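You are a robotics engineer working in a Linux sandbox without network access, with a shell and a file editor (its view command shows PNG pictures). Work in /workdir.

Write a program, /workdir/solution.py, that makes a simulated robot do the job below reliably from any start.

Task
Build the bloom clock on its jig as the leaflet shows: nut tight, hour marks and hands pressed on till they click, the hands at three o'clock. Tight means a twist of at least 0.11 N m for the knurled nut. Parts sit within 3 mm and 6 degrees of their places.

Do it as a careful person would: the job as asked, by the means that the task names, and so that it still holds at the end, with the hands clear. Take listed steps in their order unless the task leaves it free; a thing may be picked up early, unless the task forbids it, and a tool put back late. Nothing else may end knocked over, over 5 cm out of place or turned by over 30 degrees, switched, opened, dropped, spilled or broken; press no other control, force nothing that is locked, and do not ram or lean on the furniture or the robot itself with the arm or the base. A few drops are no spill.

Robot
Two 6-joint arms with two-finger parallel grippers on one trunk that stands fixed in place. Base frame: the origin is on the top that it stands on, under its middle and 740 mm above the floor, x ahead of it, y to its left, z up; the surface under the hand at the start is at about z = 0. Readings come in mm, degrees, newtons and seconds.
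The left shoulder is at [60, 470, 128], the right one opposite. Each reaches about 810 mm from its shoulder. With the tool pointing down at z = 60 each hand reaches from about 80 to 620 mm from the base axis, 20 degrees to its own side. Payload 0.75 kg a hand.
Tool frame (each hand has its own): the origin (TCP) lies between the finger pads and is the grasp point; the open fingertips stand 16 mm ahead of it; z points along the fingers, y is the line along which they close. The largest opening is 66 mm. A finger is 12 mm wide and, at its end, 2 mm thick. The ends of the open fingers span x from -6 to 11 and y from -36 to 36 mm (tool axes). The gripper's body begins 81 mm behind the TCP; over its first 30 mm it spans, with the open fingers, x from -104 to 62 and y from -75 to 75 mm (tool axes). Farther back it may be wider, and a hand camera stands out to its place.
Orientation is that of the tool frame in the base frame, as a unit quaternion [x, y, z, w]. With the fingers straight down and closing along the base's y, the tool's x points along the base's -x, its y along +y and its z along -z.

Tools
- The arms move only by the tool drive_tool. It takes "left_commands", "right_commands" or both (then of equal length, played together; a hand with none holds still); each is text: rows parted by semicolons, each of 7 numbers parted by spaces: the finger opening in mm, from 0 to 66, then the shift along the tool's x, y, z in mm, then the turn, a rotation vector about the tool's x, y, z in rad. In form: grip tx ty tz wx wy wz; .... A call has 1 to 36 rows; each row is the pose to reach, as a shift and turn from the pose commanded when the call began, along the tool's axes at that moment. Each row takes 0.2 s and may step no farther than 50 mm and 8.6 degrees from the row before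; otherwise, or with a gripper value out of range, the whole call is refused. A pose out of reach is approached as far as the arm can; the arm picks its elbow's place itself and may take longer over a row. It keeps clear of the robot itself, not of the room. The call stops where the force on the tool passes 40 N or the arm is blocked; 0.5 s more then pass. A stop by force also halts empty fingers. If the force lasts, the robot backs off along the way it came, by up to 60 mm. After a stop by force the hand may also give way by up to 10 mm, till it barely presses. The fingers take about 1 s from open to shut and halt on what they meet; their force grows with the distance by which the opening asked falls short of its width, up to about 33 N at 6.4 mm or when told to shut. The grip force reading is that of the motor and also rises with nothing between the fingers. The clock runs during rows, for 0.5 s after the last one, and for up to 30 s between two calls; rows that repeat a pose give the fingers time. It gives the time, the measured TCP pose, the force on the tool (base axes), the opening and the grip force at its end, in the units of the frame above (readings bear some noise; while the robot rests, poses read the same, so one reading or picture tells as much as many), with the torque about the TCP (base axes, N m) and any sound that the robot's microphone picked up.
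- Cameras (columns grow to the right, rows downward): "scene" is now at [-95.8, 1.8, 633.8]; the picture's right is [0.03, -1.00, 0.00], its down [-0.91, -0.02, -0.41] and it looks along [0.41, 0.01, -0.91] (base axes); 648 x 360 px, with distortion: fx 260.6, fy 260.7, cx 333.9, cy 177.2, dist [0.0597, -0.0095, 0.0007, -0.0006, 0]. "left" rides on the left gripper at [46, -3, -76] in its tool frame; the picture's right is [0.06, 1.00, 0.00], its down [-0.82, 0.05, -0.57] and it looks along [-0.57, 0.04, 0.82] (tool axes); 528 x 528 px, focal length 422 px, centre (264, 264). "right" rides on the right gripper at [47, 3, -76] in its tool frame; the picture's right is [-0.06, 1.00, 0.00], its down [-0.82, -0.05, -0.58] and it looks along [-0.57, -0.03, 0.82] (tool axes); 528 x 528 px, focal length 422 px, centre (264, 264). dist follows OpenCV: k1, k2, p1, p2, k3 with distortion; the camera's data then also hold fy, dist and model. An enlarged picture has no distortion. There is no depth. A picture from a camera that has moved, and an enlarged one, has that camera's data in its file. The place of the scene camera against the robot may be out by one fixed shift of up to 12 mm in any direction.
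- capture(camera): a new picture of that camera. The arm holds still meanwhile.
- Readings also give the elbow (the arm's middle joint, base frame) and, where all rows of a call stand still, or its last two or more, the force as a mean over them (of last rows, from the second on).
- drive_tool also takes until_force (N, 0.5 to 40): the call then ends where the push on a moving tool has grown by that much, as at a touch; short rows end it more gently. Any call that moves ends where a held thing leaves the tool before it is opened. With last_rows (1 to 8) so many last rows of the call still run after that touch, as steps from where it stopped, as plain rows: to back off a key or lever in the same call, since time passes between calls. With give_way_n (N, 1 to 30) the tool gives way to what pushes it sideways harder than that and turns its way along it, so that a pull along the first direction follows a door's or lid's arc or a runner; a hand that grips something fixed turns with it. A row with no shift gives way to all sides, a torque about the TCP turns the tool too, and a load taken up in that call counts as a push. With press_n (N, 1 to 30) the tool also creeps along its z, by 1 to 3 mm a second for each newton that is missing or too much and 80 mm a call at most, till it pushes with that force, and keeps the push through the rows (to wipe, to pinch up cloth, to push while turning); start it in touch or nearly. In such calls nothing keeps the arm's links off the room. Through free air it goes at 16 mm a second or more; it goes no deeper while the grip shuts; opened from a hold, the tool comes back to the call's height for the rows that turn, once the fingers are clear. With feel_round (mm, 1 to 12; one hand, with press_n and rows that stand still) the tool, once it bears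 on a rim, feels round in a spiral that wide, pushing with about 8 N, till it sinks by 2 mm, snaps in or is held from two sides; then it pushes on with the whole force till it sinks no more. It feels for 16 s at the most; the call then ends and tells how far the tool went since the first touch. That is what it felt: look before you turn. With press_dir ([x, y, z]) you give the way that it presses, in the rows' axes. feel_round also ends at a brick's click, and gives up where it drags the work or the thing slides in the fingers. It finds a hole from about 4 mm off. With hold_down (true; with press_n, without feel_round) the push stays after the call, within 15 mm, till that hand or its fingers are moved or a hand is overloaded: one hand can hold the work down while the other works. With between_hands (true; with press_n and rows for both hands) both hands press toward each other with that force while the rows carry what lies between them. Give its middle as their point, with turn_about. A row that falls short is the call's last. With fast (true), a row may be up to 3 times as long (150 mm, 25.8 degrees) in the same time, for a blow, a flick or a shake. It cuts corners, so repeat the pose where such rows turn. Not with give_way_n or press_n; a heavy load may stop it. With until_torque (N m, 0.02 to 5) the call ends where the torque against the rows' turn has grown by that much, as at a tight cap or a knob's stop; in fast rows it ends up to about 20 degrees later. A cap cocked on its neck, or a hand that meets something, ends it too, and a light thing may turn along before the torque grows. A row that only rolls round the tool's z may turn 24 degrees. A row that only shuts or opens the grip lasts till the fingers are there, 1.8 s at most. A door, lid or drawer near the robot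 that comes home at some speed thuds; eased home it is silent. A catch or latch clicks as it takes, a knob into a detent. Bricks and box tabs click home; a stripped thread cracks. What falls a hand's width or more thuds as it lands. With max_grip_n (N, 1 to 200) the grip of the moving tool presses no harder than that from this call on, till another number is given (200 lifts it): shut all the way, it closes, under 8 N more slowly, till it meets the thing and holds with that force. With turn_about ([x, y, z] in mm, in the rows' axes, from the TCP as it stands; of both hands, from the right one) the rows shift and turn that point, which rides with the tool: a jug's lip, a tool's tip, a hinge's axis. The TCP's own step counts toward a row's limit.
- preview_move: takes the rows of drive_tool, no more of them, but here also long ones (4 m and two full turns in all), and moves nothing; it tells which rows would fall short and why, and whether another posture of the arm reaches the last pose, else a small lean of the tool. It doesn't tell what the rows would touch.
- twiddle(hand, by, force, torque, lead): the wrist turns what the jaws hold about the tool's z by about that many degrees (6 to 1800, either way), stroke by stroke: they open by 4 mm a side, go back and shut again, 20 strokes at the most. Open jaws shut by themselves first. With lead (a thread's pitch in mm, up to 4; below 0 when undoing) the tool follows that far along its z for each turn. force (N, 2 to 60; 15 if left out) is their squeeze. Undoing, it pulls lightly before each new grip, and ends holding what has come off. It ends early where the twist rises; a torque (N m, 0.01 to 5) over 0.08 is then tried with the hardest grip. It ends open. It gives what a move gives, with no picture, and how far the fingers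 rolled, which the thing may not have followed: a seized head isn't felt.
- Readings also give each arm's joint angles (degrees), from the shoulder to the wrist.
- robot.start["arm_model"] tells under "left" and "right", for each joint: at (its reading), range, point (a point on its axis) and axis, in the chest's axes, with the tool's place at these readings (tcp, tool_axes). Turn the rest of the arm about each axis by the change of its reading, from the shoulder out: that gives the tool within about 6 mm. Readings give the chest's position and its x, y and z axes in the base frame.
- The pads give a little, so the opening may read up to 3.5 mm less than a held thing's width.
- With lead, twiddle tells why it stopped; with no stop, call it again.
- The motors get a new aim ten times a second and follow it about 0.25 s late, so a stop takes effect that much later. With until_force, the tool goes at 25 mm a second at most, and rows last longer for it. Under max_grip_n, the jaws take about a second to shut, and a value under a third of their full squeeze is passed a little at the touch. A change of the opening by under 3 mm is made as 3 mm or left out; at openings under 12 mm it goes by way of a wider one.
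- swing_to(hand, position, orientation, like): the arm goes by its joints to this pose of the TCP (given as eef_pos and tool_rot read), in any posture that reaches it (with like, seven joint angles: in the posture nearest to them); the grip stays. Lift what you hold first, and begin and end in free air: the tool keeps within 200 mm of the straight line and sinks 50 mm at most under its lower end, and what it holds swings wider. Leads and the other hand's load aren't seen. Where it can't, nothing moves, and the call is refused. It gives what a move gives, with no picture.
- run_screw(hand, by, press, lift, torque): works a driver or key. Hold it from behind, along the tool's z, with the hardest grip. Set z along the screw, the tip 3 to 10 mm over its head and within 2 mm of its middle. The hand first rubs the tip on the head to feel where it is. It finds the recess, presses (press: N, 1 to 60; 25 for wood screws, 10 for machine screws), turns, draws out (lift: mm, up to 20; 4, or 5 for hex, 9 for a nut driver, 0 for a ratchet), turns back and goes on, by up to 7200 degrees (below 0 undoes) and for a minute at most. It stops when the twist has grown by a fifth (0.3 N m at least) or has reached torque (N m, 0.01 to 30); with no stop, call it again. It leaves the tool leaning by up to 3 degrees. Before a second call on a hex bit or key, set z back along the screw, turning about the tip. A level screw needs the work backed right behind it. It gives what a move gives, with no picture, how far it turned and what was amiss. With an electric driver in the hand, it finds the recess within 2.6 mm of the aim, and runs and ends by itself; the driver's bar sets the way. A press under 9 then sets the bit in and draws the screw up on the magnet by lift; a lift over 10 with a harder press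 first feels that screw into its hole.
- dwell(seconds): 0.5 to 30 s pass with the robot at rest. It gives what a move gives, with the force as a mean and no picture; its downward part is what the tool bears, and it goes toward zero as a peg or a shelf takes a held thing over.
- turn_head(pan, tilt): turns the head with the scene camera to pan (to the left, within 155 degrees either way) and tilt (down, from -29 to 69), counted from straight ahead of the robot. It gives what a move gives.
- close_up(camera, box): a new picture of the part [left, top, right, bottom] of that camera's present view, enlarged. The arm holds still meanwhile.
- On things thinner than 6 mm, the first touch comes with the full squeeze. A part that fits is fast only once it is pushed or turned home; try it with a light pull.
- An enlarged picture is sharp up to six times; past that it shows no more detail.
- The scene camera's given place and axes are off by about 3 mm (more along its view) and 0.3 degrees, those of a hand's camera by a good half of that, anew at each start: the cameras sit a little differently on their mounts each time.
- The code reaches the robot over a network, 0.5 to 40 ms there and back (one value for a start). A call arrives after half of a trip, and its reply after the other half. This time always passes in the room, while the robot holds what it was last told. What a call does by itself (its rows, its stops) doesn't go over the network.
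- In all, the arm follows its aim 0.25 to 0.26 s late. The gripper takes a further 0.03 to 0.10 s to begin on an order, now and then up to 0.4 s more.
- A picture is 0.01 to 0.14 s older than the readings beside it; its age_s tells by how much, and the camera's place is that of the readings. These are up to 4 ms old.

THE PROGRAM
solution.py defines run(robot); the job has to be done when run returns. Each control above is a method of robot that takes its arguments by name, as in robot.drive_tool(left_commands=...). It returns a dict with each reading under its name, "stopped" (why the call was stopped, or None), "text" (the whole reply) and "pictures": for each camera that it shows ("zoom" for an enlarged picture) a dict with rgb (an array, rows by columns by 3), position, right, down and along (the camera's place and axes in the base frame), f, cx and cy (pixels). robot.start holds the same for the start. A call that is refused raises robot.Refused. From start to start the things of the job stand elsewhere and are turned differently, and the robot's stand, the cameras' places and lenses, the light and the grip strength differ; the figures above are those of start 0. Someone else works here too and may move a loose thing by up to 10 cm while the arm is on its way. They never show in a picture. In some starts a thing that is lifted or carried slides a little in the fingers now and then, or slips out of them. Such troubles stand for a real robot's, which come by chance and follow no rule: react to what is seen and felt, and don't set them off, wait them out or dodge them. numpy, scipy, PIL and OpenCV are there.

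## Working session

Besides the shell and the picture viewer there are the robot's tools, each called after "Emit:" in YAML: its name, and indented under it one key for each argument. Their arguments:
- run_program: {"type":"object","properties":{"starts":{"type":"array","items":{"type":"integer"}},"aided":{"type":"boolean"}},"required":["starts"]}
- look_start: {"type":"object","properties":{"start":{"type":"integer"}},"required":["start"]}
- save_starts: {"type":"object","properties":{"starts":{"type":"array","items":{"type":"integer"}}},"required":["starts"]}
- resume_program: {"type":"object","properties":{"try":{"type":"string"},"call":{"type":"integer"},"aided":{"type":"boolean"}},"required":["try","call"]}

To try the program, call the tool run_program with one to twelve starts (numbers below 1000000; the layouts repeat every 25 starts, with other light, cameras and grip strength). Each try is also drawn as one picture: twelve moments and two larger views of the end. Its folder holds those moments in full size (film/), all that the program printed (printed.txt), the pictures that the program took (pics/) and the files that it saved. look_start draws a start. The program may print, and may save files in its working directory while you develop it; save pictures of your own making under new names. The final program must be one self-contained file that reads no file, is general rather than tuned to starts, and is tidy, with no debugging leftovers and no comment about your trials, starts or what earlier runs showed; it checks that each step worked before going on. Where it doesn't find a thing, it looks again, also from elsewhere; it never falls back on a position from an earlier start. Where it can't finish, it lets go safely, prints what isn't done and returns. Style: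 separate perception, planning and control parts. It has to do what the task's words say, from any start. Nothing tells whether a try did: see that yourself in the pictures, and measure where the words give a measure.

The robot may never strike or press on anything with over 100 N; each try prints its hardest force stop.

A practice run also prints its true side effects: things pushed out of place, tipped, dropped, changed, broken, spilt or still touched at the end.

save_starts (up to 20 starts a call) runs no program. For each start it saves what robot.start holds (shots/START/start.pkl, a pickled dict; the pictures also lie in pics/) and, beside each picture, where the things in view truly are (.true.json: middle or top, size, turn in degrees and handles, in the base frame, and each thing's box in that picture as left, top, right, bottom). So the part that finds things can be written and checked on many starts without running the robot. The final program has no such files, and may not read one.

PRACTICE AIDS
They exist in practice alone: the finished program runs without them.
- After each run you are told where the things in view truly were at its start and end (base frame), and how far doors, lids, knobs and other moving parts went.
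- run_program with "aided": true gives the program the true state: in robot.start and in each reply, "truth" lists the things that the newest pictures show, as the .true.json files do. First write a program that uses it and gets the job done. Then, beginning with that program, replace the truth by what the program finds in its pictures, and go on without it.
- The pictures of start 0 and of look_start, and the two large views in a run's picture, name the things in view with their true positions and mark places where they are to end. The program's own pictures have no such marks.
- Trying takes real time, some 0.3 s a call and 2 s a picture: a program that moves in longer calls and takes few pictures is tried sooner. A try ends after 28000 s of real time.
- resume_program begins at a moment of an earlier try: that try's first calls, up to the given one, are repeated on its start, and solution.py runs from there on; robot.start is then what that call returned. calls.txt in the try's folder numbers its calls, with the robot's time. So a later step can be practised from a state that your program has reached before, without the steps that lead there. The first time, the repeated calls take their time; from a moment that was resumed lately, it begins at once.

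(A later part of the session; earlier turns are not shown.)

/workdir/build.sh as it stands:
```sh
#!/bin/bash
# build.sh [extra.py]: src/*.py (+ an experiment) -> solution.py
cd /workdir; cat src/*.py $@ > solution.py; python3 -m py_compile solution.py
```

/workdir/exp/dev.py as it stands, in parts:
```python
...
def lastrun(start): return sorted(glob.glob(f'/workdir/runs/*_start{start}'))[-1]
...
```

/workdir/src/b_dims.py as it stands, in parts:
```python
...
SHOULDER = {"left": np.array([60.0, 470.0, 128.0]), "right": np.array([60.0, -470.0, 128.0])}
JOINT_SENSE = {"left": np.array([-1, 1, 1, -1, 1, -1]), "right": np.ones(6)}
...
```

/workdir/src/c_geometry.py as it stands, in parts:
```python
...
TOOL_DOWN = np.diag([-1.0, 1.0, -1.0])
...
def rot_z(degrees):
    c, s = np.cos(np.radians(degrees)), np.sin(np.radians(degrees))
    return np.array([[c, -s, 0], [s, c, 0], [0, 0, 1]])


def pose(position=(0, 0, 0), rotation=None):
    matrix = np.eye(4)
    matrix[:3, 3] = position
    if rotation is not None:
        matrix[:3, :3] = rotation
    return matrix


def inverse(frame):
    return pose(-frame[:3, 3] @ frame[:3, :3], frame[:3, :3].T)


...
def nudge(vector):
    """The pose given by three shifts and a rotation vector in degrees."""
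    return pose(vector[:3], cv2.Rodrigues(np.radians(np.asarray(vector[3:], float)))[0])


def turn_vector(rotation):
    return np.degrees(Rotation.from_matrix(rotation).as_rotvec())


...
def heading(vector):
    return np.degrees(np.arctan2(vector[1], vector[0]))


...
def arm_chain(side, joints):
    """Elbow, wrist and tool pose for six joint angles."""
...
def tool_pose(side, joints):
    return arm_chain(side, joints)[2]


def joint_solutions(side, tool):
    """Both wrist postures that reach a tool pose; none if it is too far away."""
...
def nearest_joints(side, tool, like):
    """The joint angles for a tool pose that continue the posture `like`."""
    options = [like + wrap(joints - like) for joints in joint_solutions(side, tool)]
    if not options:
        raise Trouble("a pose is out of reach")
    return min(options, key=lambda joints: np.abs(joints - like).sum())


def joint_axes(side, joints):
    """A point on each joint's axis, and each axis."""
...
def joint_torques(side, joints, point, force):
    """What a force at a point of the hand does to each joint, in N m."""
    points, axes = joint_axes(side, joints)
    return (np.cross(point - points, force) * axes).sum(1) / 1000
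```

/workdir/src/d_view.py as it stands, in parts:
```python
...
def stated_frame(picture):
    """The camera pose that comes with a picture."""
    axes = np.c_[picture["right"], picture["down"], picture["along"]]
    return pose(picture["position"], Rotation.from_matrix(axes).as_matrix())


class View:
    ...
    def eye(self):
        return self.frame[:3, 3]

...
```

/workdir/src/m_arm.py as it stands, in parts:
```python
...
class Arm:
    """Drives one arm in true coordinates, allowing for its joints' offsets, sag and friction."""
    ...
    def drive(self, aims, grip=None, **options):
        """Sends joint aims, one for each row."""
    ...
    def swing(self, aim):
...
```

View /workdir/tmp/a.png

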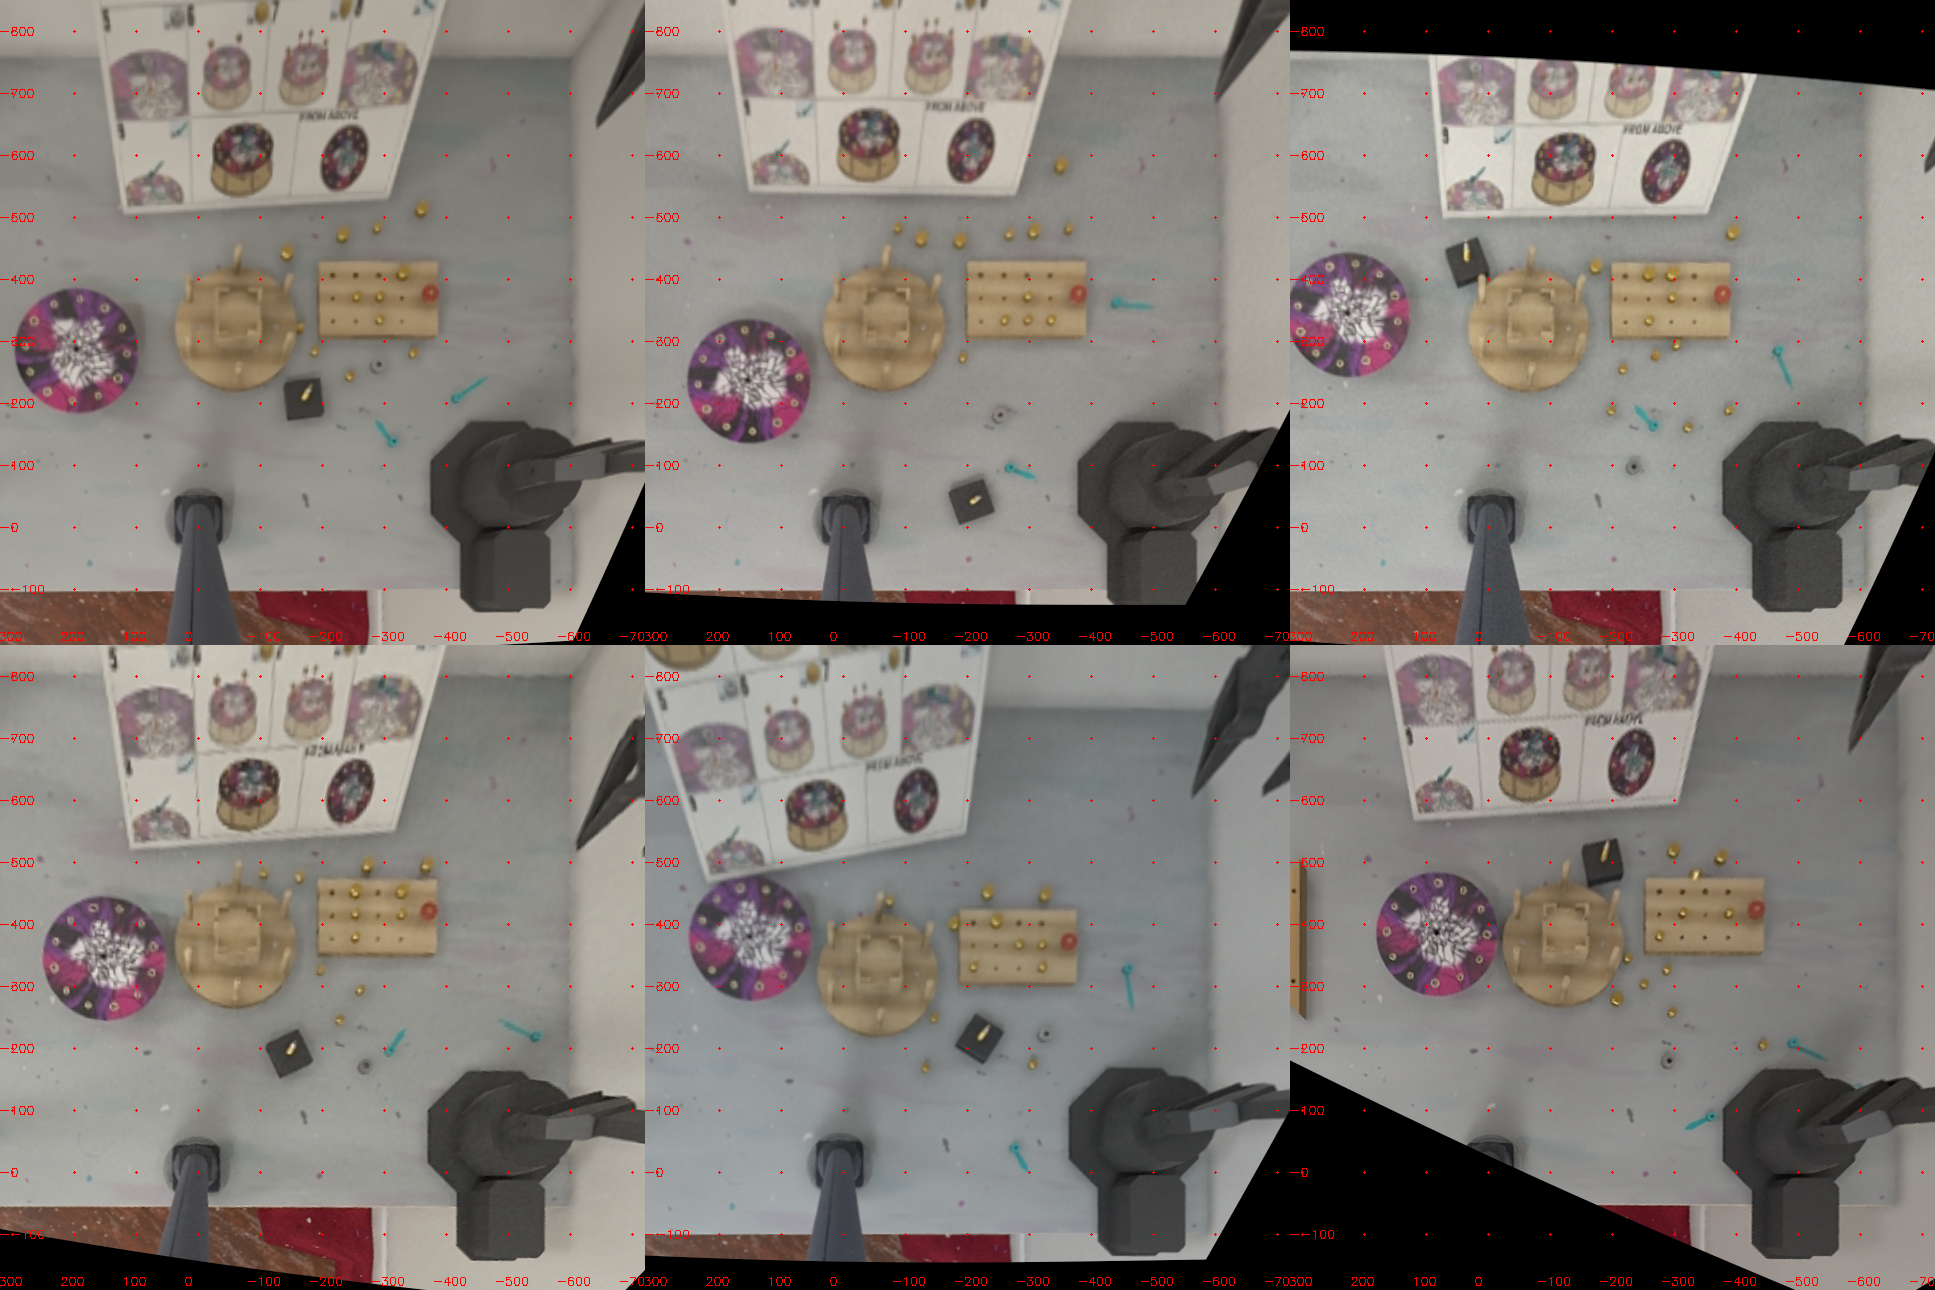

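```bash
cd /workdir
cat > exp/e7.py <<'E'
import pickle
def run(robot):
    a=Arm(robot,'right'); log=[]; rng=np.random.default_rng(0)
    band=np.array([0.12,1.2,0.25,0.15,0.3,0.15]); sag=np.array([0,1.3,.37,-.07,0,0])
    for P in ([330,-300,140],[330,-60,140],[250,50,140]):
        q0=joint_solutions('right',pose(P,rot_z(heading(np.array(P)-SHOULDER['right']))@TOOL_DOWN))[0]
        a.swing(q0-sag); a.drive([a.aim]*3)
        for t in range(22):
            r0=a.read.copy(); c=r0-sag
            sg=np.where(np.abs(r0-q0)>.4,np.sign(q0-r0),rng.choice([-1,1],6))
            amp=sg*(band*rng.uniform(.8,1.2,6)+rng.uniform(0,.5,6))
            n=2+t%2
            a.drive([c+amp]*n+[c+amp-sg*band]); log.append(('pulse',P,n,r0,amp,a.read.copy()))
        for t in range(12):
            aim=q0-sag+rng.normal(size=6)*.8
            a.drive([aim]*4); r=a.reply
            log.append(('still',P,aim,a.read.copy(),r.get('right_mean force'),r['right_ft_torque'],r['right_wrist_force']))
        pickle.dump(log,open('log.pkl','wb'))
    print(repr(r['right_tool_rot']),repr(r['right_joint angles']))
E
./build.sh exp/e7.py
```

```text
(no output)
```

Emit:
run_program:
  starts: [3,7]

```text
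start 3: the program ran to its end; ended at 136 s after 108 calls; force stops 0; side effects: none; picture: runs/012_start3/film.png
truly, at the start (base frame, mm): clock movement middle [188.0, -145.0, 25.0], turned -64.0 degrees; rubber washer middle [403.0, -357.0, 23.0], turned -90.0 degrees; painted clock face middle [311.0, 137.0, 48.0], turned -78.0 degrees; knurled nut middle [170.0, -266.0, 5.0], turned 155.0 degrees; large hour mark middle [484.0, -268.0, 7.0], turned -4.0 degrees; small hour mark middle [367.0, -247.0, 14.0], turned -90.0 degrees; large hour mark middle [439.0, -247.0, 14.0], turned -90.0 degrees; small hour mark middle [289.0, -257.0, 7.0], turned -180.0 degrees; large hour mark middle [485.0, -361.0, 7.0], turned 96.0 degrees; large hour mark middle [439.0, -319.0, 14.0], turned -90.0 degrees; small hour mark middle [320.0, -194.0, 7.0], turned 43.0 degrees; small hour mark middle [403.0, -319.0, 14.0], turned -90.0 degrees; hour hand middle [211.0, -318.0, 4.0], turned -35.0 degrees; minute hand middle [232.0, -512.0, 4.0], turned -26.0 degrees; oak frame strip middle [362.0, 463.0, 11.0], turned -179.0 degrees; oak frame strip middle [358.0, 515.0, 11.0], turned 0.0 degrees
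truly, at the end (base frame, mm): clock movement middle [188.0, -145.0, 25.0], turned -64.0 degrees; painted clock face middle [311.0, 137.0, 48.0], turned -78.0 degrees; knurled nut middle [170.0, -266.0, 5.0], turned 155.0 degrees; large hour mark middle [485.0, -361.0, 7.0], turned 96.0 degrees; hour hand middle [211.0, -318.0, 4.0], turned -35.0 degrees; minute hand middle [232.0, -512.0, 4.0], turned -26.0 degrees; face rest middle [311.0, 137.0, 23.0], turned -78.0 degrees; oak frame strip middle [362.0, 463.0, 11.0], turned -179.0 degrees; oak frame strip middle [358.0, 515.0, 11.0], turned 0.0 degrees; oak frame strip middle [358.0, 411.0, 11.0], turned -1.0 degrees; oak frame strip middle [362.0, 359.0, 11.0], turned -180.0 degrees; black mounting board middle [368.0, 690.0, 18.0], turned -90.0 degrees; leaflet middle [647.0, 690.0, 133.0], turned -90.0 degrees; pin holder middle [403.0, -283.0, 13.0], turned -90.0 degrees; leaflet middle [625.0, -95.0, 133.0], turned -86.0 degrees
[-0.578, 0.816, -0.003, 0.0] [70.2, 46.0, 0.0, 34.8, -0.3, 99.5, -0.6]

start 7: the program ran to its end; ended at 137 s after 108 calls; force stops 0; side effects: none; picture: runs/012_start7/film.png
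truly, at the start (base frame, mm): clock movement middle [488.0, -173.0, 25.0], turned -78.0 degrees; rubber washer middle [403.0, -407.0, 23.0], turned -90.0 degrees; painted clock face middle [346.0, 81.0, 48.0], turned -92.0 degrees; knurled nut middle [175.0, -279.0, 5.0], turned -37.0 degrees; large hour mark middle [506.0, -285.0, 7.0], turned -97.0 degrees; small hour mark middle [367.0, -261.0, 14.0], turned -90.0 degrees; small hour mark middle [296.0, -239.0, 7.0], turned 34.0 degrees; large hour mark middle [272.0, -196.0, 7.0], turned 148.0 degrees; small hour mark middle [318.0, -275.0, 7.0], turned -171.0 degrees; small hour mark middle [200.0, -427.0, 7.0], turned -81.0 degrees; large hour mark middle [468.0, -319.0, 8.0], turned 40.0 degrees; small hour mark middle [336.0, -213.0, 7.0], turned 109.0 degrees; small hour mark middle [403.0, -297.0, 14.0], turned -90.0 degrees; large hour mark middle [496.0, -359.0, 7.0], turned -16.0 degrees; small hour mark middle [251.0, -283.0, 7.0], turned 45.0 degrees; small hour mark middle [403.0, -369.0, 14.0], turned -90.0 degrees
truly, at the end (base frame, mm): clock movement middle [488.0, -173.0, 25.0], turned -78.0 degrees; painted clock face middle [346.0, 81.0, 48.0], turned -92.0 degrees; knurled nut middle [175.0, -279.0, 5.0], turned -37.0 degrees; large hour mark middle [506.0, -285.0, 7.0], turned -97.0 degrees; small hour mark middle [296.0, -239.0, 7.0], turned 34.0 degrees; large hour mark middle [272.0, -196.0, 7.0], turned 148.0 degrees; small hour mark middle [200.0, -427.0, 7.0], turned -81.0 degrees; large hour mark middle [468.0, -319.0, 8.0], turned 40.0 degrees; small hour mark middle [336.0, -213.0, 7.0], turned 109.0 degrees; large hour mark middle [496.0, -359.0, 7.0], turned -16.0 degrees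; hour hand middle [79.0, -330.0, 4.0], turned 116.0 degrees; minute hand middle [193.0, -504.0, 4.0], turned 155.0 degrees; oak frame strip middle [358.0, 465.0, 11.0], turned 0.0 degrees; oak frame strip middle [362.0, 413.0, 11.0], turned -179.0 degrees; oak frame strip middle [358.0, 361.0, 11.0], turned -1.0 degrees; oak frame strip middle [362.0, 309.0, 11.0], turned -180.0 degrees
[-0.578, 0.816, -0.006, -0.005] [70.2, 46.3, 0.0, 34.4, -0.2, 100.2, -0.5]
```

```bash
cd /workdir && cat > /tmp/s.py <<'E'
exec(open('/workdir/exp/dev.py').read())
band=np.array([0.12,1.2,0.25,0.15,0.3,0.15])
for s in (3,7):
    log=pickle.load(open(f'runs/012_start{s}/log.pkl','rb'))
    for P in ([330,-300,140],[330,-60,140],[250,50,140]):
        L=[l for l in log if l[0]=='still' and l[1]==P]
        lag=np.array([l[2]-l[3] for l in L]); tau=[]
        for l in L:
            T=tool_pose('right',l[3]); tau.append(-(joint_torques('right',l[3],T[:3,3],np.array(l[6]))+joint_axes('right',l[3])[1]@l[5]))
        tau=np.array(tau)
        fit=np.array([np.polyfit(lag[:,j],tau[:,j],1) for j in range(6)])
        print(s,P,'K',fit[:,0],'lag0',-fit[:,1]/fit[:,0],'res',[round(float(np.std(tau[:,j]-np.polyval(fit[j],lag[:,j]))),2) for j in range(6)],'lagmin',lag.min(0),'max',lag.max(0))
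    for P in ([330,-300,140],[330,-60,140],[250,50,140]):
      for n in (2,3):
        L=[l for l in log if l[0]=='pulse' and l[1]==P and l[2]==n]; amp=np.array([l[4] for l in L]); d=np.array([l[5]-l[3] for l in L]); out=[]
        for j in range(6):
            for sg in (1,-1):
                m=(amp[:,j]*sg>0)&(d[:,j]*sg>.05); b=(amp[m,j]-d[m,j])*sg
                out.append(f'{b.mean():.2f}~{b.std():.2f}' if m.sum()>1 else '   --    ')
            out.append('|')
        print(s,P[1],n,*out)
L=[l for l in log if l[0]=='pulse' and l[1]==[330,-60,140]]
for j in (0,1,2): print(j,sorted([(round(float(l[4][j]),2),round(float(l[5][j]-l[3][j]),2)) for l in L]))
E
python3 /tmp/s.py
```

```text
3 [330, -300, 140] K [1.03 0.91 4.29 0.17 0.14 0.09] lag0 [ 0.06 -0.39 -0.33  0.41  1.97 -0.16] res [0.16, 0.92, 1.72, 0.16, 1.09, 0.03] lagmin [-0.45 -1.4  -1.2  -0.23 -0.45 -0.59] max [0.27 0.22 0.13 0.42 0.59 0.23]
3 [330, -60, 140] K [1.38 0.67 4.22 0.46 4.37 0.09] lag0 [ 0.04 -1.14  0.02 -0.18 -0.26  0.11] res [0.28, 1.53, 2.63, 0.14, 1.56, 0.03] lagmin [-0.11 -2.71 -0.65 -0.37 -0.74 -0.25] max [ 0.3  -0.66  0.64  0.04  0.51  0.57]
3 [250, 50, 140] K [0.82 2.06 2.76 0.21 5.52 0.15] lag0 [ 0.05 -1.05 -0.68  0.1   0.24  0.01] res [0.25, 2.27, 3.15, 0.11, 2.19, 0.04] lagmin [-0.19 -1.75 -1.26 -0.24 -0.07 -0.27] max [ 0.27 -0.48  0.1   0.46  0.77  0.41]
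3 -300 2 0.08~0.12 0.10~0.09 | 1.36~0.05 0.23~0.04 | 0.27~0.05 0.35~0.03 | 0.15~0.09 0.12~0.07 | 0.17~0.16 0.25~0.13 | 0.12~0.17 0.07~0.11 |
3 -300 3 0.02~0.09 0.13~0.08 | 1.32~0.15    --     | 0.38~0.02 0.42~0.07 | 0.19~0.08 0.06~0.08 | 0.19~0.17 0.30~0.04 | 0.08~0.16 0.11~0.14 |
3 -60 2 0.19~0.07 0.13~0.08 | 1.03~0.18 1.14~0.07 | 0.22~0.03 0.30~0.19 | 0.10~0.06 0.22~0.09 | 0.14~0.15 0.33~0.07 | 0.14~0.13 0.16~0.07 |
3 -60 3 0.16~0.08 0.06~0.00 | 1.05~0.12 1.10~0.16 | 0.13~0.07 0.27~0.11 | 0.08~0.11 0.18~0.07 | 0.20~0.12 0.16~0.08 | 0.12~0.10 0.04~0.11 |
3 50 2 0.17~0.08 0.22~0.10 | 1.04~0.18 1.20~0.13 | -0.17~0.10 0.33~0.10 | 0.13~0.06 0.10~0.06 | 0.49~0.14 0.04~0.18 | 0.23~0.03 0.07~0.08 |
3 50 3 0.13~0.07 0.20~0.08 | 0.94~0.16 1.17~0.19 |    --     0.21~0.16 | 0.10~0.04 0.15~0.05 | 0.31~0.20    --     | 0.10~0.17 0.16~0.07 |
7 [330, -300, 140] K [ 1.41  1.08  6.46 -0.02 -2.02  0.06] lag0 [-0.08 -0.51 -0.25  0.04 -0.22 -0.06] res [0.15, 0.98, 1.32, 0.12, 0.96, 0.03] lagmin [-0.24 -1.79 -0.89 -0.25 -0.55 -0.36] max [0.21 0.24 0.23 0.28 0.22 0.26]
7 [330, -60, 140] K [1.02 1.28 3.71 0.1  4.43 0.08] lag0 [-0.04 -0.73 -0.39  0.12  0.02 -0.06] res [0.15, 1.5, 2.36, 0.12, 1.39, 0.03] lagmin [-0.38 -2.77 -1.15 -0.2  -0.45 -0.4 ] max [ 0.16 -0.25  0.37  0.39  0.45  0.23]
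7 [250, 50, 140] K [ 0.54 -0.74  4.52 -0.5  -2.03  0.1 ] lag0 [-0.09 -2.73 -0.42 -0.01  0.18  0.01] res [0.3, 2.42, 2.46, 0.13, 2.65, 0.03] lagmin [-0.35 -2.37 -1.04 -0.2  -0.33 -0.3 ] max [ 0.17 -0.84  0.73  0.2   0.41  0.2 ]
7 -300 2 0.08~0.07 0.15~0.07 | 1.28~0.10    --     | 0.35~0.05 0.20~0.12 | 0.00~0.13 0.22~0.08 | 0.31~0.12 0.31~0.17 | 0.12~0.12 0.11~0.12 |
7 -300 3 0.02~0.01 0.16~0.07 | 1.30~0.10 0.48~0.14 | 0.29~0.15 0.24~0.19 | 0.05~0.06 0.19~0.10 | 0.36~0.07 0.32~0.12 | 0.12~0.12 0.07~0.12 |
7 -60 2 0.20~0.04 0.18~0.11 | 1.21~0.10 1.25~0.06 | -0.03~0.11 0.33~0.15 | 0.07~0.09 0.18~0.05 | 0.41~0.10    --     | 0.10~0.10 0.27~0.11 |
7 -60 3 0.15~0.10 0.13~0.07 | 1.02~0.15 1.34~0.10 | -0.01~0.16 0.21~0.12 | 0.08~0.07 0.22~0.08 | 0.19~0.23 0.08~0.21 | -0.01~0.14 0.02~0.09 |
7 50 2 0.13~0.05 0.19~0.04 | 0.81~0.46 1.22~0.20 | 0.01~0.26 0.17~0.33 | -0.02~0.11 0.29~0.06 | 0.35~0.21 0.05~0.15 | 0.23~0.09 0.06~0.16 |
7 50 3 0.12~0.07 0.16~0.05 | 1.00~0.08 1.35~0.18 | -0.06~0.46 -0.19~0.53 | 0.10~0.06 0.19~0.07 | 0.06~0.15 0.19~0.09 | 0.14~0.12 0.20~0.08 |
0 [(-0.6, -0.53), (-0.57, -0.52), (-0.56, -0.24), (-0.54, -0.37), (-0.48, -0.28), (-0.38, -0.07), (-0.33, -0.14), (-0.32, -0.29), (-0.22, -0.1), (-0.2, 0.0), (0.19, 0.01), (0.22, 0.02), (0.32, 0.31), (0.33, 0.2), (0.37, 0.14), (0.47, 0.35), (0.49, 0.18), (0.49, 0.33), (0.51, 0.43), (0.55, 0.35), (0.59, 0.42), (0.6, 0.35)]
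1 [(-1.67, -0.2), (-1.53, -0.22), (-1.49, -0.29), (-1.48, -0.08), (-1.4, -0.1), (-1.32, 0.06), (-1.3, 0.02), (-1.25, -0.06), (-1.16, -0.04), (-1.14, -0.05), (1.08, 0.32), (1.11, 0.07), (1.25, 0.05), (1.26, 0.1), (1.29, 0.11), (1.35, -0.1), (1.37, 0.39), (1.39, -0.0), (1.43, -0.02), (1.56, 0.27), (1.61, 0.58), (1.65, 0.35)]
2 [(-0.73, -0.19), (-0.71, 0.16), (-0.68, -0.59), (-0.66, 0.06), (-0.6, -0.6), (-0.59, -0.22), (-0.54, -0.14), (-0.53, -0.31), (-0.53, 0.01), (-0.5, -0.23), (-0.49, 0.01), (-0.36, -0.12), (-0.36, -0.12), (-0.33, -0.07), (-0.33, 0.22), (-0.28, -0.14), (0.25, -0.04), (0.35, 0.22), (0.44, 0.6), (0.46, 0.31), (0.59, 0.69), (0.71, 0.83)]
```

```bash
cd /workdir && cat > /tmp/s.py <<'E'
exec(open('/workdir/exp/dev.py').read())
log=pickle.load(open(f'runs/012_start3/log.pkl','rb'))
L=[l for l in log if l[0]=='still' and l[1]==[330,-60,140]]
prev=None
for l in L:
    T=tool_pose('right',l[3]); tau=-(joint_torques('right',l[3],T[:3,3],np.array(l[6]))+joint_axes('right',l[3])[1]@l[5])
    print('move',(l[3]-prev) if prev is not None else '', 'lag',l[2]-l[3],'tau',tau,'F',l[4],l[6],l[5]); prev=l[3]
q=np.array([l[5] for l in log if l[0]=='pulse'])
for j in range(3):
    ps=np.arange(.05,.2,.0001); sc=[abs(np.exp(2j*np.pi*q[:,j]/p).mean()) for p in ps]; print(j,ps[np.argmax(sc)],max(sc))
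E
python3 /tmp/s.py
```

```text
move  lag [-0.06 -2.48 -0.08  0.02  0.51  0.48] tau [-0.03  0.97  5.06  0.07  4.1   0.03] F [9.57, 15.28, 0.88] [10.1, 15.4, 1.7] [0.29, -0.31, 0.02]
move [ 0.37  0.09 -0.1  -0.74  1.05 -0.28] lag [ 0.2  -0.68 -0.03 -0.11 -0.03 -0.25] tau [ 0.75 -0.97 -2.93  0.19 -1.74 -0.04] F [-5.83, -9.31, -2.71] [-4.6, -9.7, -3.1] [0.37, -0.13, -0.04]
move [-1.29  0.5   0.43 -0.37 -0.62 -0.75] lag [-0.03 -0.77  0.64 -0.3  -0.44  0.23] tau [-0.62  2.79  2.43 -0.32  0.38 -0.06] F [1.39, 2.92, 5.22] [1.0, 3.9, 6.5] [-0.26, 0.24, -0.06]
move [ 0.73  0.07 -2.06  0.2  -0.83  0.14] lag [ 0.11 -1.48  0.22  0.04 -0.7   0.18] tau [-0.07 -1.33 -2.75  0.08 -1.95  0.03] F [-5.56, -9.14, -2.95] [-4.4, -6.4, -2.2] [-0.37, 0.13, 0.03]
move [-0.45 -0.11  0.12  1.26  0.64 -0.96] lag [-0.08 -2.26 -0.28 -0.02  0.24  0.06] tau [-0.01 -1.94 -1.4   0.1   0.06 -0.03] F [-2.22, -2.32, -5.97] [-1.0, -1.3, -4.8] [0.28, -0.32, -0.04]
move [ 0.23 -0.04  0.06 -2.06  0.53  1.2 ] lag [ 0.16 -1.91  0.49 -0.1  -0.09  0.08] tau [-0.02  0.94  2.77 -0.11  2.02  0.02] F [5.23, 6.62, 0.72] [5.2, 7.6, 1.9] [0.22, 0.01, 0.02]
move [ 0.71  0.05  1.52 -0.02  0.8   1.13] lag [ 0.3  -1.    0.61 -0.37 -0.1   0.28] tau [0.48 1.54 2.1  0.14 0.94 0.02] F [2.8, 3.56, 3.24] [3.7, 3.7, 3.4] [0.0, 0.11, 0.02]
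move [ 0.13  1.15 -0.16  1.74 -1.41  0.09] lag [ 0.25 -0.66 -0.16  0.01 -0.67  0.08] tau [-0.08 -1.27 -4.58  0.11 -3.53  0.01] F [-8.04, -13.57, -2.21] [-8.6, -13.1, -1.8] [-0.4, 0.13, 0.02]
move [-0.   -0.22  0.91 -0.87 -0.09 -0.84] lag [-0.07 -2.71  0.46 -0.03  0.02 -0.14] tau [ 0.01  0.22  4.57 -0.08  4.   -0.02] F [9.07, 14.95, 0.37] [10.0, 15.3, -0.3] [0.33, -0.12, -0.02]
move [-0.82  0.07 -0.49  0.46 -1.14  0.47] lag [ 0.01 -2.   -0.15  0.03 -0.74  0.36] tau [-0.28 -1.85 -2.59  0.04 -1.51  0.08] F [-3.14, -3.46, -3.97] [-3.5, -4.5, -3.0] [-0.37, 0.12, 0.08]
move [ 0.05 -0.78 -0.14  0.18  0.29  0.96] lag [ 0.28 -2.62 -0.12  0.02  0.02  0.57] tau [ 0.44 -1.17  1.64  0.28  2.26  0.02] F [6.06, 8.06, -2.63] [6.0, 7.3, -3.0] [0.27, -0.29, 0.02]
move [-0.3  -0.47 -0.88  0.66  0.63 -1.78] lag [-0.11 -2.56 -0.65  0.04  0.09  0.07] tau [ 0.01 -2.88 -1.58  0.14  0.36 -0.01] F [-0.52, 0.2, -7.21] [0.1, 0.2, -6.5] [0.21, -0.29, -0.02]
0 0.05240000000000007 0.34544306619320886
1 0.11070000000000174 0.3174000484154406
2 0.09410000000000127 0.3157816246087506
```

```bash
cd /workdir && cat > /tmp/s.py <<'E'
exec(open('/workdir/exp/dev.py').read())
np.set_printoptions(precision=3)
for s in (0,3):
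    face,log=pickle.load(open(f'runs/008_start{s}/log.pkl','rb')); h='left'
    ang=np.array([np.delete(l[1][h+'_joint angles'],2)*JOINT_SENSE[h] for l in log])
    T=[pose(l[1][h+'_eef_pos'],Rotation.from_quat(l[1][h+'_tool_rot']).as_matrix()) for l in log]
    C=[stated_frame(l[2]) for l in log]; A=[tool_pose(h,q) for q in ang]
    def d6(X,Y):
        D=np.array([np.r_[(inverse(x)@y)[:3,3],turn_vector((inverse(x)@y)[:3,:3])] for x,y in zip(X,Y)]); return D
    M=pose(np.mean([(inverse(a)@c)[:3,3] for a,c in zip(A,C)],0),Rotation.from_matrix([(inverse(a)@c)[:3,:3] for a,c in zip(A,C)]).mean().as_matrix())
    Tc=[c@inverse(M) for c in C]
    print('angles vs pose',d6(A,T).mean(0),d6(A,T).std(0)); print('angles vs cam ',d6(A,Tc).std(0)); print('pose vs cam   ',d6(T,Tc).mean(0),d6(T,Tc).std(0))
    qc=np.array([nearest_joints(h,t,q) for t,q in zip(Tc,ang)]); print('joint diff cam',(qc-ang).std(0))
    print(log[0][2]['position'],log[0][2]['along'],log[0][1]['left_elbow'])
    E=np.array([arm_chain(h,q)[0]-l[1]['left_elbow'] for q,l in zip(qc,log)]); print('elbow',E.mean(0),E.std(0))
    sw=[i for i,l in enumerate(log) if l[0]=='sweep']
    if s==0:
      for i in sw: print((nearest_joints(h,log[i][3],ang[i])-qc[i]).round(2),(nearest_joints(h,log[i][3],ang[i])-ang[i]).round(2))
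E
python3 /tmp/s.py
```

```text
angles vs pose [-0.06   0.003 -0.319  0.008 -0.052 -0.059] [0.219 0.208 0.244 0.075 0.061 0.058]
angles vs cam  [0.546 0.743 0.265 0.059 0.069 0.04 ]
pose vs cam    [ 0.06  -0.002  0.319 -0.008  0.052  0.059] [0.508 0.736 0.174 0.063 0.07  0.053]
joint diff cam [0.055 0.056 0.056 0.043 0.047 0.06 ]
[170.3 244.6 226.5] [ 0.438 -0.338 -0.833] [65.1, 462.1, 434.2]
elbow [-0.201  0.254  0.119] [0.356 0.373 0.37 ]
[ 0.13  0.01 -0.63  0.25  0.63 -0.06] [ 0.06 -0.06 -0.53  0.2   0.54 -0.15]
[ 0.15 -0.02 -0.42  0.25  0.39  0.17] [ 0.11 -0.06 -0.28  0.2   0.34  0.15]
[ 0.17 -0.13 -0.17  0.2   0.29 -0.1 ] [ 0.06 -0.16 -0.13  0.2   0.24 -0.15]
[ 0.13 -0.11  0.01  0.23  0.31  0.05] [ 0.11 -0.16  0.02  0.2   0.34  0.05]
[ 0.24  0.07 -0.33  0.27  0.61  0.41] [ 0.16 -0.06 -0.23  0.2   0.54  0.35]
[ 0.24  0.05 -0.24  0.12  0.55  0.22] [ 0.21 -0.06 -0.18  0.1   0.54  0.15]
[ 0.06 -0.39 -0.53 -0.11  0.17 -0.13] [ 0.06 -0.46 -0.43 -0.1   0.14 -0.15]
[-0.04 -0.8  -0.73  0.05 -0.16  0.07] [-0.09 -0.86 -0.68  0.   -0.16  0.05]
[-0.09 -1.23 -0.82  0.13 -0.17 -0.15] [-0.14 -1.26 -0.83  0.1  -0.16 -0.15]
[-0.03 -1.58 -1.11 -0.07 -0.02 -0.29] [-0.09 -1.66 -0.98 -0.1  -0.06 -0.35]
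[-0.15 -1.88 -1.21 -0.11 -0.01 -0.15] [-0.14 -1.96 -1.13 -0.2  -0.06 -0.15]
[-0.15 -1.8  -1.01  0.04  0.05 -0.32] [-0.19 -1.86 -0.98  0.    0.04 -0.35]
[-0.16 -1.96 -0.94  0.02 -0.12 -0.06] [-0.24 -1.96 -0.93  0.   -0.16 -0.15]
[-0.08 -1.89 -0.72  0.17 -0.26 -0.19] [-0.19 -1.96 -0.58  0.1  -0.26 -0.25]
[-0.18 -1.99 -0.89  0.09 -0.25 -0.48] [-0.24 -2.06 -0.83  0.   -0.26 -0.55]
[-0.   -1.61 -0.6   0.3   0.14 -0.18] [-0.09 -1.66 -0.48  0.2   0.04 -0.25]
[ 0.14 -1.14 -0.45  0.14  0.45  0.13] [ 0.06 -1.26 -0.33  0.1   0.34  0.05]
[ 0.29 -0.72 -0.22  0.04  0.2   0.44] [ 0.21 -0.86 -0.08  0.    0.14  0.35]
[ 0.1  -0.31 -0.28  0.35  0.44 -0.08] [ 0.06 -0.36 -0.13  0.3   0.44 -0.15]
[ 0.26 -0.17 -0.19  0.06  0.27  0.24] [ 0.21 -0.26 -0.08  0.    0.24  0.15]
[ 0.12  0.09 -0.33  0.2   0.51  0.31] [ 0.06  0.14 -0.33  0.1   0.54  0.25]
angles vs pose [-0.12   0.023 -0.338 -0.009 -0.058 -0.05 ] [0.249 0.2   0.274 0.063 0.056 0.059]
angles vs cam  [0.462 0.718 0.283 0.04  0.067 0.041]
pose vs cam    [ 0.12  -0.023  0.338  0.009  0.058  0.05 ] [0.453 0.722 0.193 0.056 0.076 0.048]
joint diff cam [0.039 0.059 0.113 0.046 0.063 0.053]
[231.9 206.2 230.3] [ 0.446 -0.353 -0.822] [100.0, 414.0, 426.2]
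elbow [ 0.497 -0.355 -0.356] [0.399 0.367 0.401]
```

```bash
cd /workdir && cat > /tmp/s.py <<'E'
exec(open('/workdir/exp/dev.py').read())
np.set_printoptions(precision=3)
for s in (0,3,8):
    face,log=pickle.load(open(f'runs/008_start{s}/log.pkl','rb')); h='left'
    T=[pose(l[1][h+'_eef_pos'],Rotation.from_quat(l[1][h+'_tool_rot']).as_matrix()) for l in log]
    C=[stated_frame(l[2]) for l in log]
    A=np.concatenate([np.c_[t[:3,:3],np.eye(3)] for t in T]); b=np.concatenate([c[:3,3]-t[:3,3] for c,t in zip(C,T)])
    x=np.linalg.lstsq(A,b,rcond=None)[0]; print(s,x,(A@x-b).std())
    def res(x): return np.concatenate([turn_vector((nudge(np.r_[0,0,0,x[3:]])[:3,:3]@t[:3,:3]@M0@nudge(np.r_[0,0,0,x[:3]])[:3,:3]).T@c[:3,:3]) for t,c in zip(T,C)])
    M0=T[0][:3,:3].T@C[0][:3,:3]; r=least_squares(res,np.zeros(6)); print('  rot world',r.x[3:],r.fun.std())
E
python3 /tmp/s.py
cat > exp/e8.py <<'E'
import pickle
def run(robot):
    a=Arm(robot,'right'); log=[]
    P=[330,-100,140]
    q0=joint_solutions('right',pose(P,rot_z(heading(np.array(P)-SHOULDER['right']))@TOOL_DOWN))[0]
    a.swing(q0-2)
    def rec(tag): log.append((tag,a.aim-q0,a.read-q0,np.delete(a.reply['right_joint angles'],2)-q0))
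    for rep in range(2):
        a.drive([q0-2]*3); a.drive([q0-1,q0,q0]); rec('start')
        for k in range(1,15): a.drive([q0+.08*k]*2); rec('ramp%d'%rep)
    for k in range(4): a.drive([a.aim]*2); rec('same')
    for k in range(1,15): a.drive([a.aim+[.08,0,0,0,0,0]]*2); rec('q1')
    for rep in range(5):
        a.drive([q0-2]*3); a.drive([q0-2+.25*k for k in range(1,9)]+[q0]); rec('slow')
    for rep in range(5):
        a.drive([q0-2]*3); a.drive([q0]*3); rec('fast')
    pickle.dump(log,open('log.pkl','wb'))
E
./build.sh exp/e8.py
```

```text
0 [ 46.448  -2.791 -76.231  -0.862  -0.038  -0.345] 0.1838926293576269
  rot world [-0.045  0.058  0.002] 0.048013117239596684
3 [ 46.421  -2.777 -76.063   0.664  -0.469  -0.171] 0.17248340029360776
  rot world [-0.072  0.002 -0.013] 0.04708720221517982
8 [ 46.432  -2.733 -76.105  -0.846  -0.222  -0.218] 0.1669944587322561
  rot world [-0.024  0.009 -0.044] 0.04729839736600818
```

Emit:
run_program:
  starts: [3]

```text
start 3: the program crashed; ended at 17 s after 18 calls; force stops 0; side effects: none; picture: runs/013_start3/film.png
truly, at the start (base frame, mm): clock movement middle [188.0, -145.0, 25.0], turned -64.0 degrees; rubber washer middle [403.0, -357.0, 23.0], turned -90.0 degrees; painted clock face middle [311.0, 137.0, 48.0], turned -78.0 degrees; knurled nut middle [170.0, -266.0, 5.0], turned 155.0 degrees; large hour mark middle [484.0, -268.0, 7.0], turned -4.0 degrees; small hour mark middle [367.0, -247.0, 14.0], turned -90.0 degrees; large hour mark middle [439.0, -247.0, 14.0], turned -90.0 degrees; small hour mark middle [289.0, -257.0, 7.0], turned -180.0 degrees; large hour mark middle [485.0, -361.0, 7.0], turned 96.0 degrees; large hour mark middle [439.0, -319.0, 14.0], turned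 -90.0 degrees; small hour mark middle [320.0, -194.0, 7.0], turned 43.0 degrees; small hour mark middle [403.0, -319.0, 14.0], turned -90.0 degrees; hour hand middle [211.0, -318.0, 4.0], turned -35.0 degrees; minute hand middle [232.0, -512.0, 4.0], turned -26.0 degrees; oak frame strip middle [362.0, 463.0, 11.0], turned -179.0 degrees; oak frame strip middle [358.0, 515.0, 11.0], turned 0.0 degrees
truly, at the end (base frame, mm): clock movement middle [188.0, -145.0, 25.0], turned -64.0 degrees; rubber washer middle [403.0, -357.0, 23.0], turned -90.0 degrees; painted clock face middle [311.0, 137.0, 48.0], turned -78.0 degrees; knurled nut middle [170.0, -266.0, 5.0], turned 155.0 degrees; large hour mark middle [484.0, -268.0, 7.0], turned -4.0 degrees; large hour mark middle [439.0, -247.0, 14.0], turned -90.0 degrees; large hour mark middle [485.0, -361.0, 7.0], turned 96.0 degrees; large hour mark middle [439.0, -319.0, 14.0], turned -90.0 degrees; hour hand middle [211.0, -318.0, 4.0], turned -35.0 degrees; minute hand middle [232.0, -512.0, 4.0], turned -26.0 degrees; pin holder middle [403.0, -283.0, 13.0], turned -90.0 degrees; oak frame strip middle [362.0, 463.0, 11.0], turned -179.0 degrees; oak frame strip middle [358.0, 515.0, 11.0], turned 0.0 degrees; oak frame strip middle [358.0, 411.0, 11.0], turned -1.0 degrees; oak frame strip middle [362.0, 359.0, 11.0], turned -180.0 degrees; leaflet middle [625.0, -95.0, 133.0], turned -86.0 degrees
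Traceback (most recent call last):
  File "solution.py", line 630, in run
    a.drive([q0-2]*3); a.drive([q0-1,q0,q0]); rec('start')
    ~~~~~~~^^^^^^^^^^
  File "solution.py", line 571, in drive
    self.take(self.robot.drive_tool(**{self.side + "_commands": "; ".join(rows)}, **options))
              ~~~~~~~~~~~~~~~~~~~~~^^^^^^^^^^^^^^^^^^^^^^^^^^^^^^^^^^^^^^^^^^^^^^^^^^^^^^^^^
Refused: row 1 steps farther than a row can; nothing moved
```

```bash
cd /workdir && python3 - <<'E'
exec(open('/workdir/exp/dev.py').read())
for l in pickle.load(open(lastrun(3)+'/log.pkl','rb')): print(l[0],round(l[1][0],2),l[2])
E
```

```text
Traceback (most recent call last):
  File "<stdin>", line 2, in <module>
FileNotFoundError: [Errno 2] No such file or directory: '/workdir/runs/013_start3/log.pkl'
```

```bash
cd /workdir && sed -i 's/a.drive(\[q0-2\]\*3)/a.drive([q0-.5]+[q0-1.6]*3)/g; s/q0-2+.25\*k/q0-1.6+.2*k/; s/a.swing(q0-2)/a.swing(q0)/' exp/e8.py && ./build.sh exp/e8.py
```

```text
(no output)
```

Emit:
run_program:
  starts: [3]

```text
start 3: the program ran to its end; ended at 79 s after 71 calls; force stops 0; side effects: none; picture: runs/014_start3/film.png
truly, at the start (base frame, mm): clock movement middle [188.0, -145.0, 25.0], turned -64.0 degrees; rubber washer middle [403.0, -357.0, 23.0], turned -90.0 degrees; painted clock face middle [311.0, 137.0, 48.0], turned -78.0 degrees; knurled nut middle [170.0, -266.0, 5.0], turned 155.0 degrees; large hour mark middle [484.0, -268.0, 7.0], turned -4.0 degrees; small hour mark middle [367.0, -247.0, 14.0], turned -90.0 degrees; large hour mark middle [439.0, -247.0, 14.0], turned -90.0 degrees; small hour mark middle [289.0, -257.0, 7.0], turned -180.0 degrees; large hour mark middle [485.0, -361.0, 7.0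], turned 96.0 degrees; large hour mark middle [439.0, -319.0, 14.0], turned -90.0 degrees; small hour mark middle [320.0, -194.0, 7.0], turned 43.0 degrees; small hour mark middle [403.0, -319.0, 14.0], turned -90.0 degrees; hour hand middle [211.0, -318.0, 4.0], turned -35.0 degrees; minute hand middle [232.0, -512.0, 4.0], turned -26.0 degrees; oak frame strip middle [362.0, 463.0, 11.0], turned -179.0 degrees; oak frame strip middle [358.0, 515.0, 11.0], turned 0.0 degrees
truly, at the end (base frame, mm): clock movement middle [188.0, -145.0, 25.0], turned -64.0 degrees; rubber washer middle [403.0, -357.0, 23.0], turned -90.0 degrees; painted clock face middle [311.0, 137.0, 48.0], turned -78.0 degrees; knurled nut middle [170.0, -266.0, 5.0], turned 155.0 degrees; large hour mark middle [484.0, -268.0, 7.0], turned -4.0 degrees; large hour mark middle [439.0, -247.0, 14.0], turned -90.0 degrees; large hour mark middle [485.0, -361.0, 7.0], turned 96.0 degrees; large hour mark middle [439.0, -319.0, 14.0], turned -90.0 degrees; hour hand middle [211.0, -318.0, 4.0], turned -35.0 degrees; minute hand middle [232.0, -512.0, 4.0], turned -26.0 degrees; pin holder middle [403.0, -283.0, 13.0], turned -90.0 degrees; oak frame strip middle [362.0, 463.0, 11.0], turned -179.0 degrees; oak frame strip middle [358.0, 515.0, 11.0], turned 0.0 degrees; oak frame strip middle [358.0, 411.0, 11.0], turned -1.0 degrees; oak frame strip middle [362.0, 359.0, 11.0], turned -180.0 degrees; leaflet middle [625.0, -95.0, 133.0], turned -86.0 degrees
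```

```bash
cd /workdir && python3 - <<'E'
exec(open('/workdir/exp/dev.py').read())
for l in pickle.load(open(lastrun(3)+'/log.pkl','rb')): print(l[0],round(l[1][0],2),l[2])
E
```

```text
start 0.0 [-0.08  0.27  0.16 -0.21 -0.33  0.09]
ramp0 0.08 [ 0.    0.24  0.58 -0.15 -0.35  0.16]
ramp0 0.16 [ 0.08  0.64  0.44 -0.04  0.36  0.12]
ramp0 0.24 [ 0.18  0.63  0.51 -0.04  0.3   0.22]
ramp0 0.32 [ 0.28  0.65  0.52 -0.04  0.27  0.26]
ramp0 0.4 [0.37 0.63 0.7  0.07 0.3  0.34]
ramp0 0.48 [0.39 0.67 0.72 0.13 0.35 0.35]
ramp0 0.56 [0.43 0.93 0.77 0.6  0.44 0.31]
ramp0 0.64 [0.57 0.91 0.9  0.61 0.33 0.45]
ramp0 0.72 [0.6  1.   0.87 0.66 0.63 0.47]
ramp0 0.8 [0.72 0.98 1.14 0.52 0.59 0.61]
ramp0 0.88 [0.83 1.23 1.18 0.64 0.76 0.7 ]
ramp0 0.96 [0.81 1.21 1.31 0.79 0.7  0.65]
ramp0 1.04 [0.95 1.38 1.38 0.76 0.86 0.79]
ramp0 1.12 [0.91 1.35 1.54 0.91 0.79 0.74]
start 0.0 [-0.07  0.58  0.01 -0.1  -0.54 -0.18]
ramp1 0.08 [ 0.16  0.65  0.06 -0.05 -0.3   0.05]
ramp1 0.16 [ 0.2   0.67  0.15 -0.1  -0.25  0.09]
ramp1 0.24 [0.18 0.6  0.42 0.22 0.16 0.02]
ramp1 0.32 [0.24 0.71 0.3  0.17 0.32 0.09]
ramp1 0.4 [0.35 0.67 0.59 0.22 0.16 0.19]
ramp1 0.48 [0.45 0.73 0.72 0.23 0.24 0.13]
ramp1 0.56 [0.47 0.74 0.95 0.34 0.21 0.14]
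ramp1 0.64 [0.62 1.06 0.85 0.35 0.49 0.28]
ramp1 0.72 [0.66 1.03 1.06 0.46 0.52 0.31]
ramp1 0.8 [0.72 1.15 0.97 0.42 0.64 0.89]
ramp1 0.88 [0.73 1.44 1.24 0.75 0.95 0.84]
ramp1 0.96 [0.85 1.51 1.17 0.76 0.95 0.95]
ramp1 1.04 [0.99 1.45 1.32 0.87 0.8  0.97]
ramp1 1.12 [1.01 1.48 1.46 0.98 0.84 0.92]
same 1.12 [1.02 1.45 1.56 0.98 0.76 0.93]
same 1.12 [1.02 1.54 1.5  1.03 0.83 0.92]
same 1.12 [1.03 1.54 1.54 1.03 0.79 0.93]
same 1.12 [1.03 1.52 1.61 1.03 0.74 0.93]
q1 1.2 [1.05 1.61 1.5  0.98 0.92 0.96]
q1 1.28 [1.19 1.58 1.58 0.99 0.87 1.1 ]
q1 1.36 [1.2  1.57 1.61 0.99 0.84 1.01]
q1 1.44 [1.25 1.59 1.66 1.   0.77 1.15]
q1 1.52 [1.42 1.6  1.67 1.01 0.76 1.32]
q1 1.6 [1.46 1.64 1.61 0.96 0.93 1.11]
q1 1.68 [1.47 1.74 1.52 1.01 1.02 1.11]
q1 1.76 [1.54 1.73 1.54 1.01 1.01 1.09]
q1 1.84 [1.52 1.68 1.6  1.11 0.94 1.05]
q1 1.92 [1.77 1.73 1.53 1.12 0.96 1.04]
q1 2.0 [1.94 1.77 1.51 1.03 1.   1.07]
q1 2.08 [1.94 1.79 1.49 1.02 0.99 0.97]
q1 2.16 [2.08 1.79 1.48 1.03 1.01 0.96]
q1 2.24 [2.1  1.8  1.49 1.03 0.99 0.97]
slow 0.0 [-0.15  0.63 -0.01 -0.1  -0.57 -0.41]
slow 0.0 [-0.2   0.62  0.14 -0.21 -0.66 -0.02]
slow 0.0 [-0.14  0.59  0.07 -0.1  -0.61 -0.49]
slow 0.0 [-0.23  0.58  0.29 -0.16 -0.66 -0.07]
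slow 0.0 [-0.12  0.49  0.29 -0.1  -0.72  0.03]
fast 0.0 [-0.1   0.62 -0.16 -0.05 -0.06 -0.12]
fast 0.0 [-0.15  0.62 -0.38 -0.31  0.17 -0.32]
fast 0.0 [-0.14  0.65 -0.13 -0.21 -0.16 -0.33]
fast 0.0 [-0.28  0.47  0.34 -0.   -0.55 -0.65]
fast 0.0 [-0.09  0.33  0.41 -0.1  -0.69 -0.45]
```

```bash
cd /workdir && python3 - <<'E'
exec(open('/workdir/exp/dev.py').read())
log=pickle.load(open('runs/009_start3/log.pkl','rb'))
out={}
for i,l in enumerate(log):
    if l[0]=='mid': base=l
    if l[0] in('down1','creep','down2','hold','down3'):
        p=log[i-1]
        for nm,b in (('step',p),('total',base)):
            q=b[3].copy(); q[1]=l[3][1]
            # keep the height change, see what lateral shift the other joints added
            d=l[4][:3,3]-tool_pose('right',q)[:3,3]; az=heading(np.array(l[1])-SHOULDER['right']); out.setdefault((l[0],nm),[]).append(d@rot_z(az))
for k,v in out.items(): print(k,np.mean(v,0),np.std(v,0))
for tag in ('long','short','mid'):
    D=[]
    for P in {tuple(l[1]) for l in log}:
        d=np.array([(l[4][:3,3]-tool_pose('right',np.r_[l[2][0],l[3][1],l[2][2:]])[:3,3])@rot_z(heading(np.array(P)-SHOULDER['right'])) for l in log if l[0]==tag and tuple(l[1])==P]); D.append(d-d.mean(0))
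    print(tag,np.concatenate(D).std(0))
E
```

```text
('down1', 'step') [ 0.01  0.16 -0.06] [0.27 0.37 0.8 ]
('down1', 'total') [ 0.01  0.16 -0.06] [0.27 0.37 0.8 ]
('creep', 'step') [0.02 0.02 0.07] [0.14 0.07 0.31]
('creep', 'total') [0.03 0.17 0.01] [0.34 0.37 0.8 ]
('down2', 'step') [-0.17 -0.14  0.03] [0.31 0.16 0.51]
('down2', 'total') [-0.14  0.03  0.04] [0.39 0.43 0.52]
('hold', 'step') [ 0.07  0.03 -0.  ] [0.08 0.06 0.44]
('hold', 'total') [-0.08  0.06  0.04] [0.38 0.44 0.78]
('down3', 'step') [-0.07 -0.03  0.05] [0.37 0.25 0.89]
('down3', 'total') [-0.14  0.03  0.09] [0.53 0.49 1.46]
long [0.57 0.47 0.42]
short [0.4  0.53 0.56]
mid [0.31 0.49 0.72]
```

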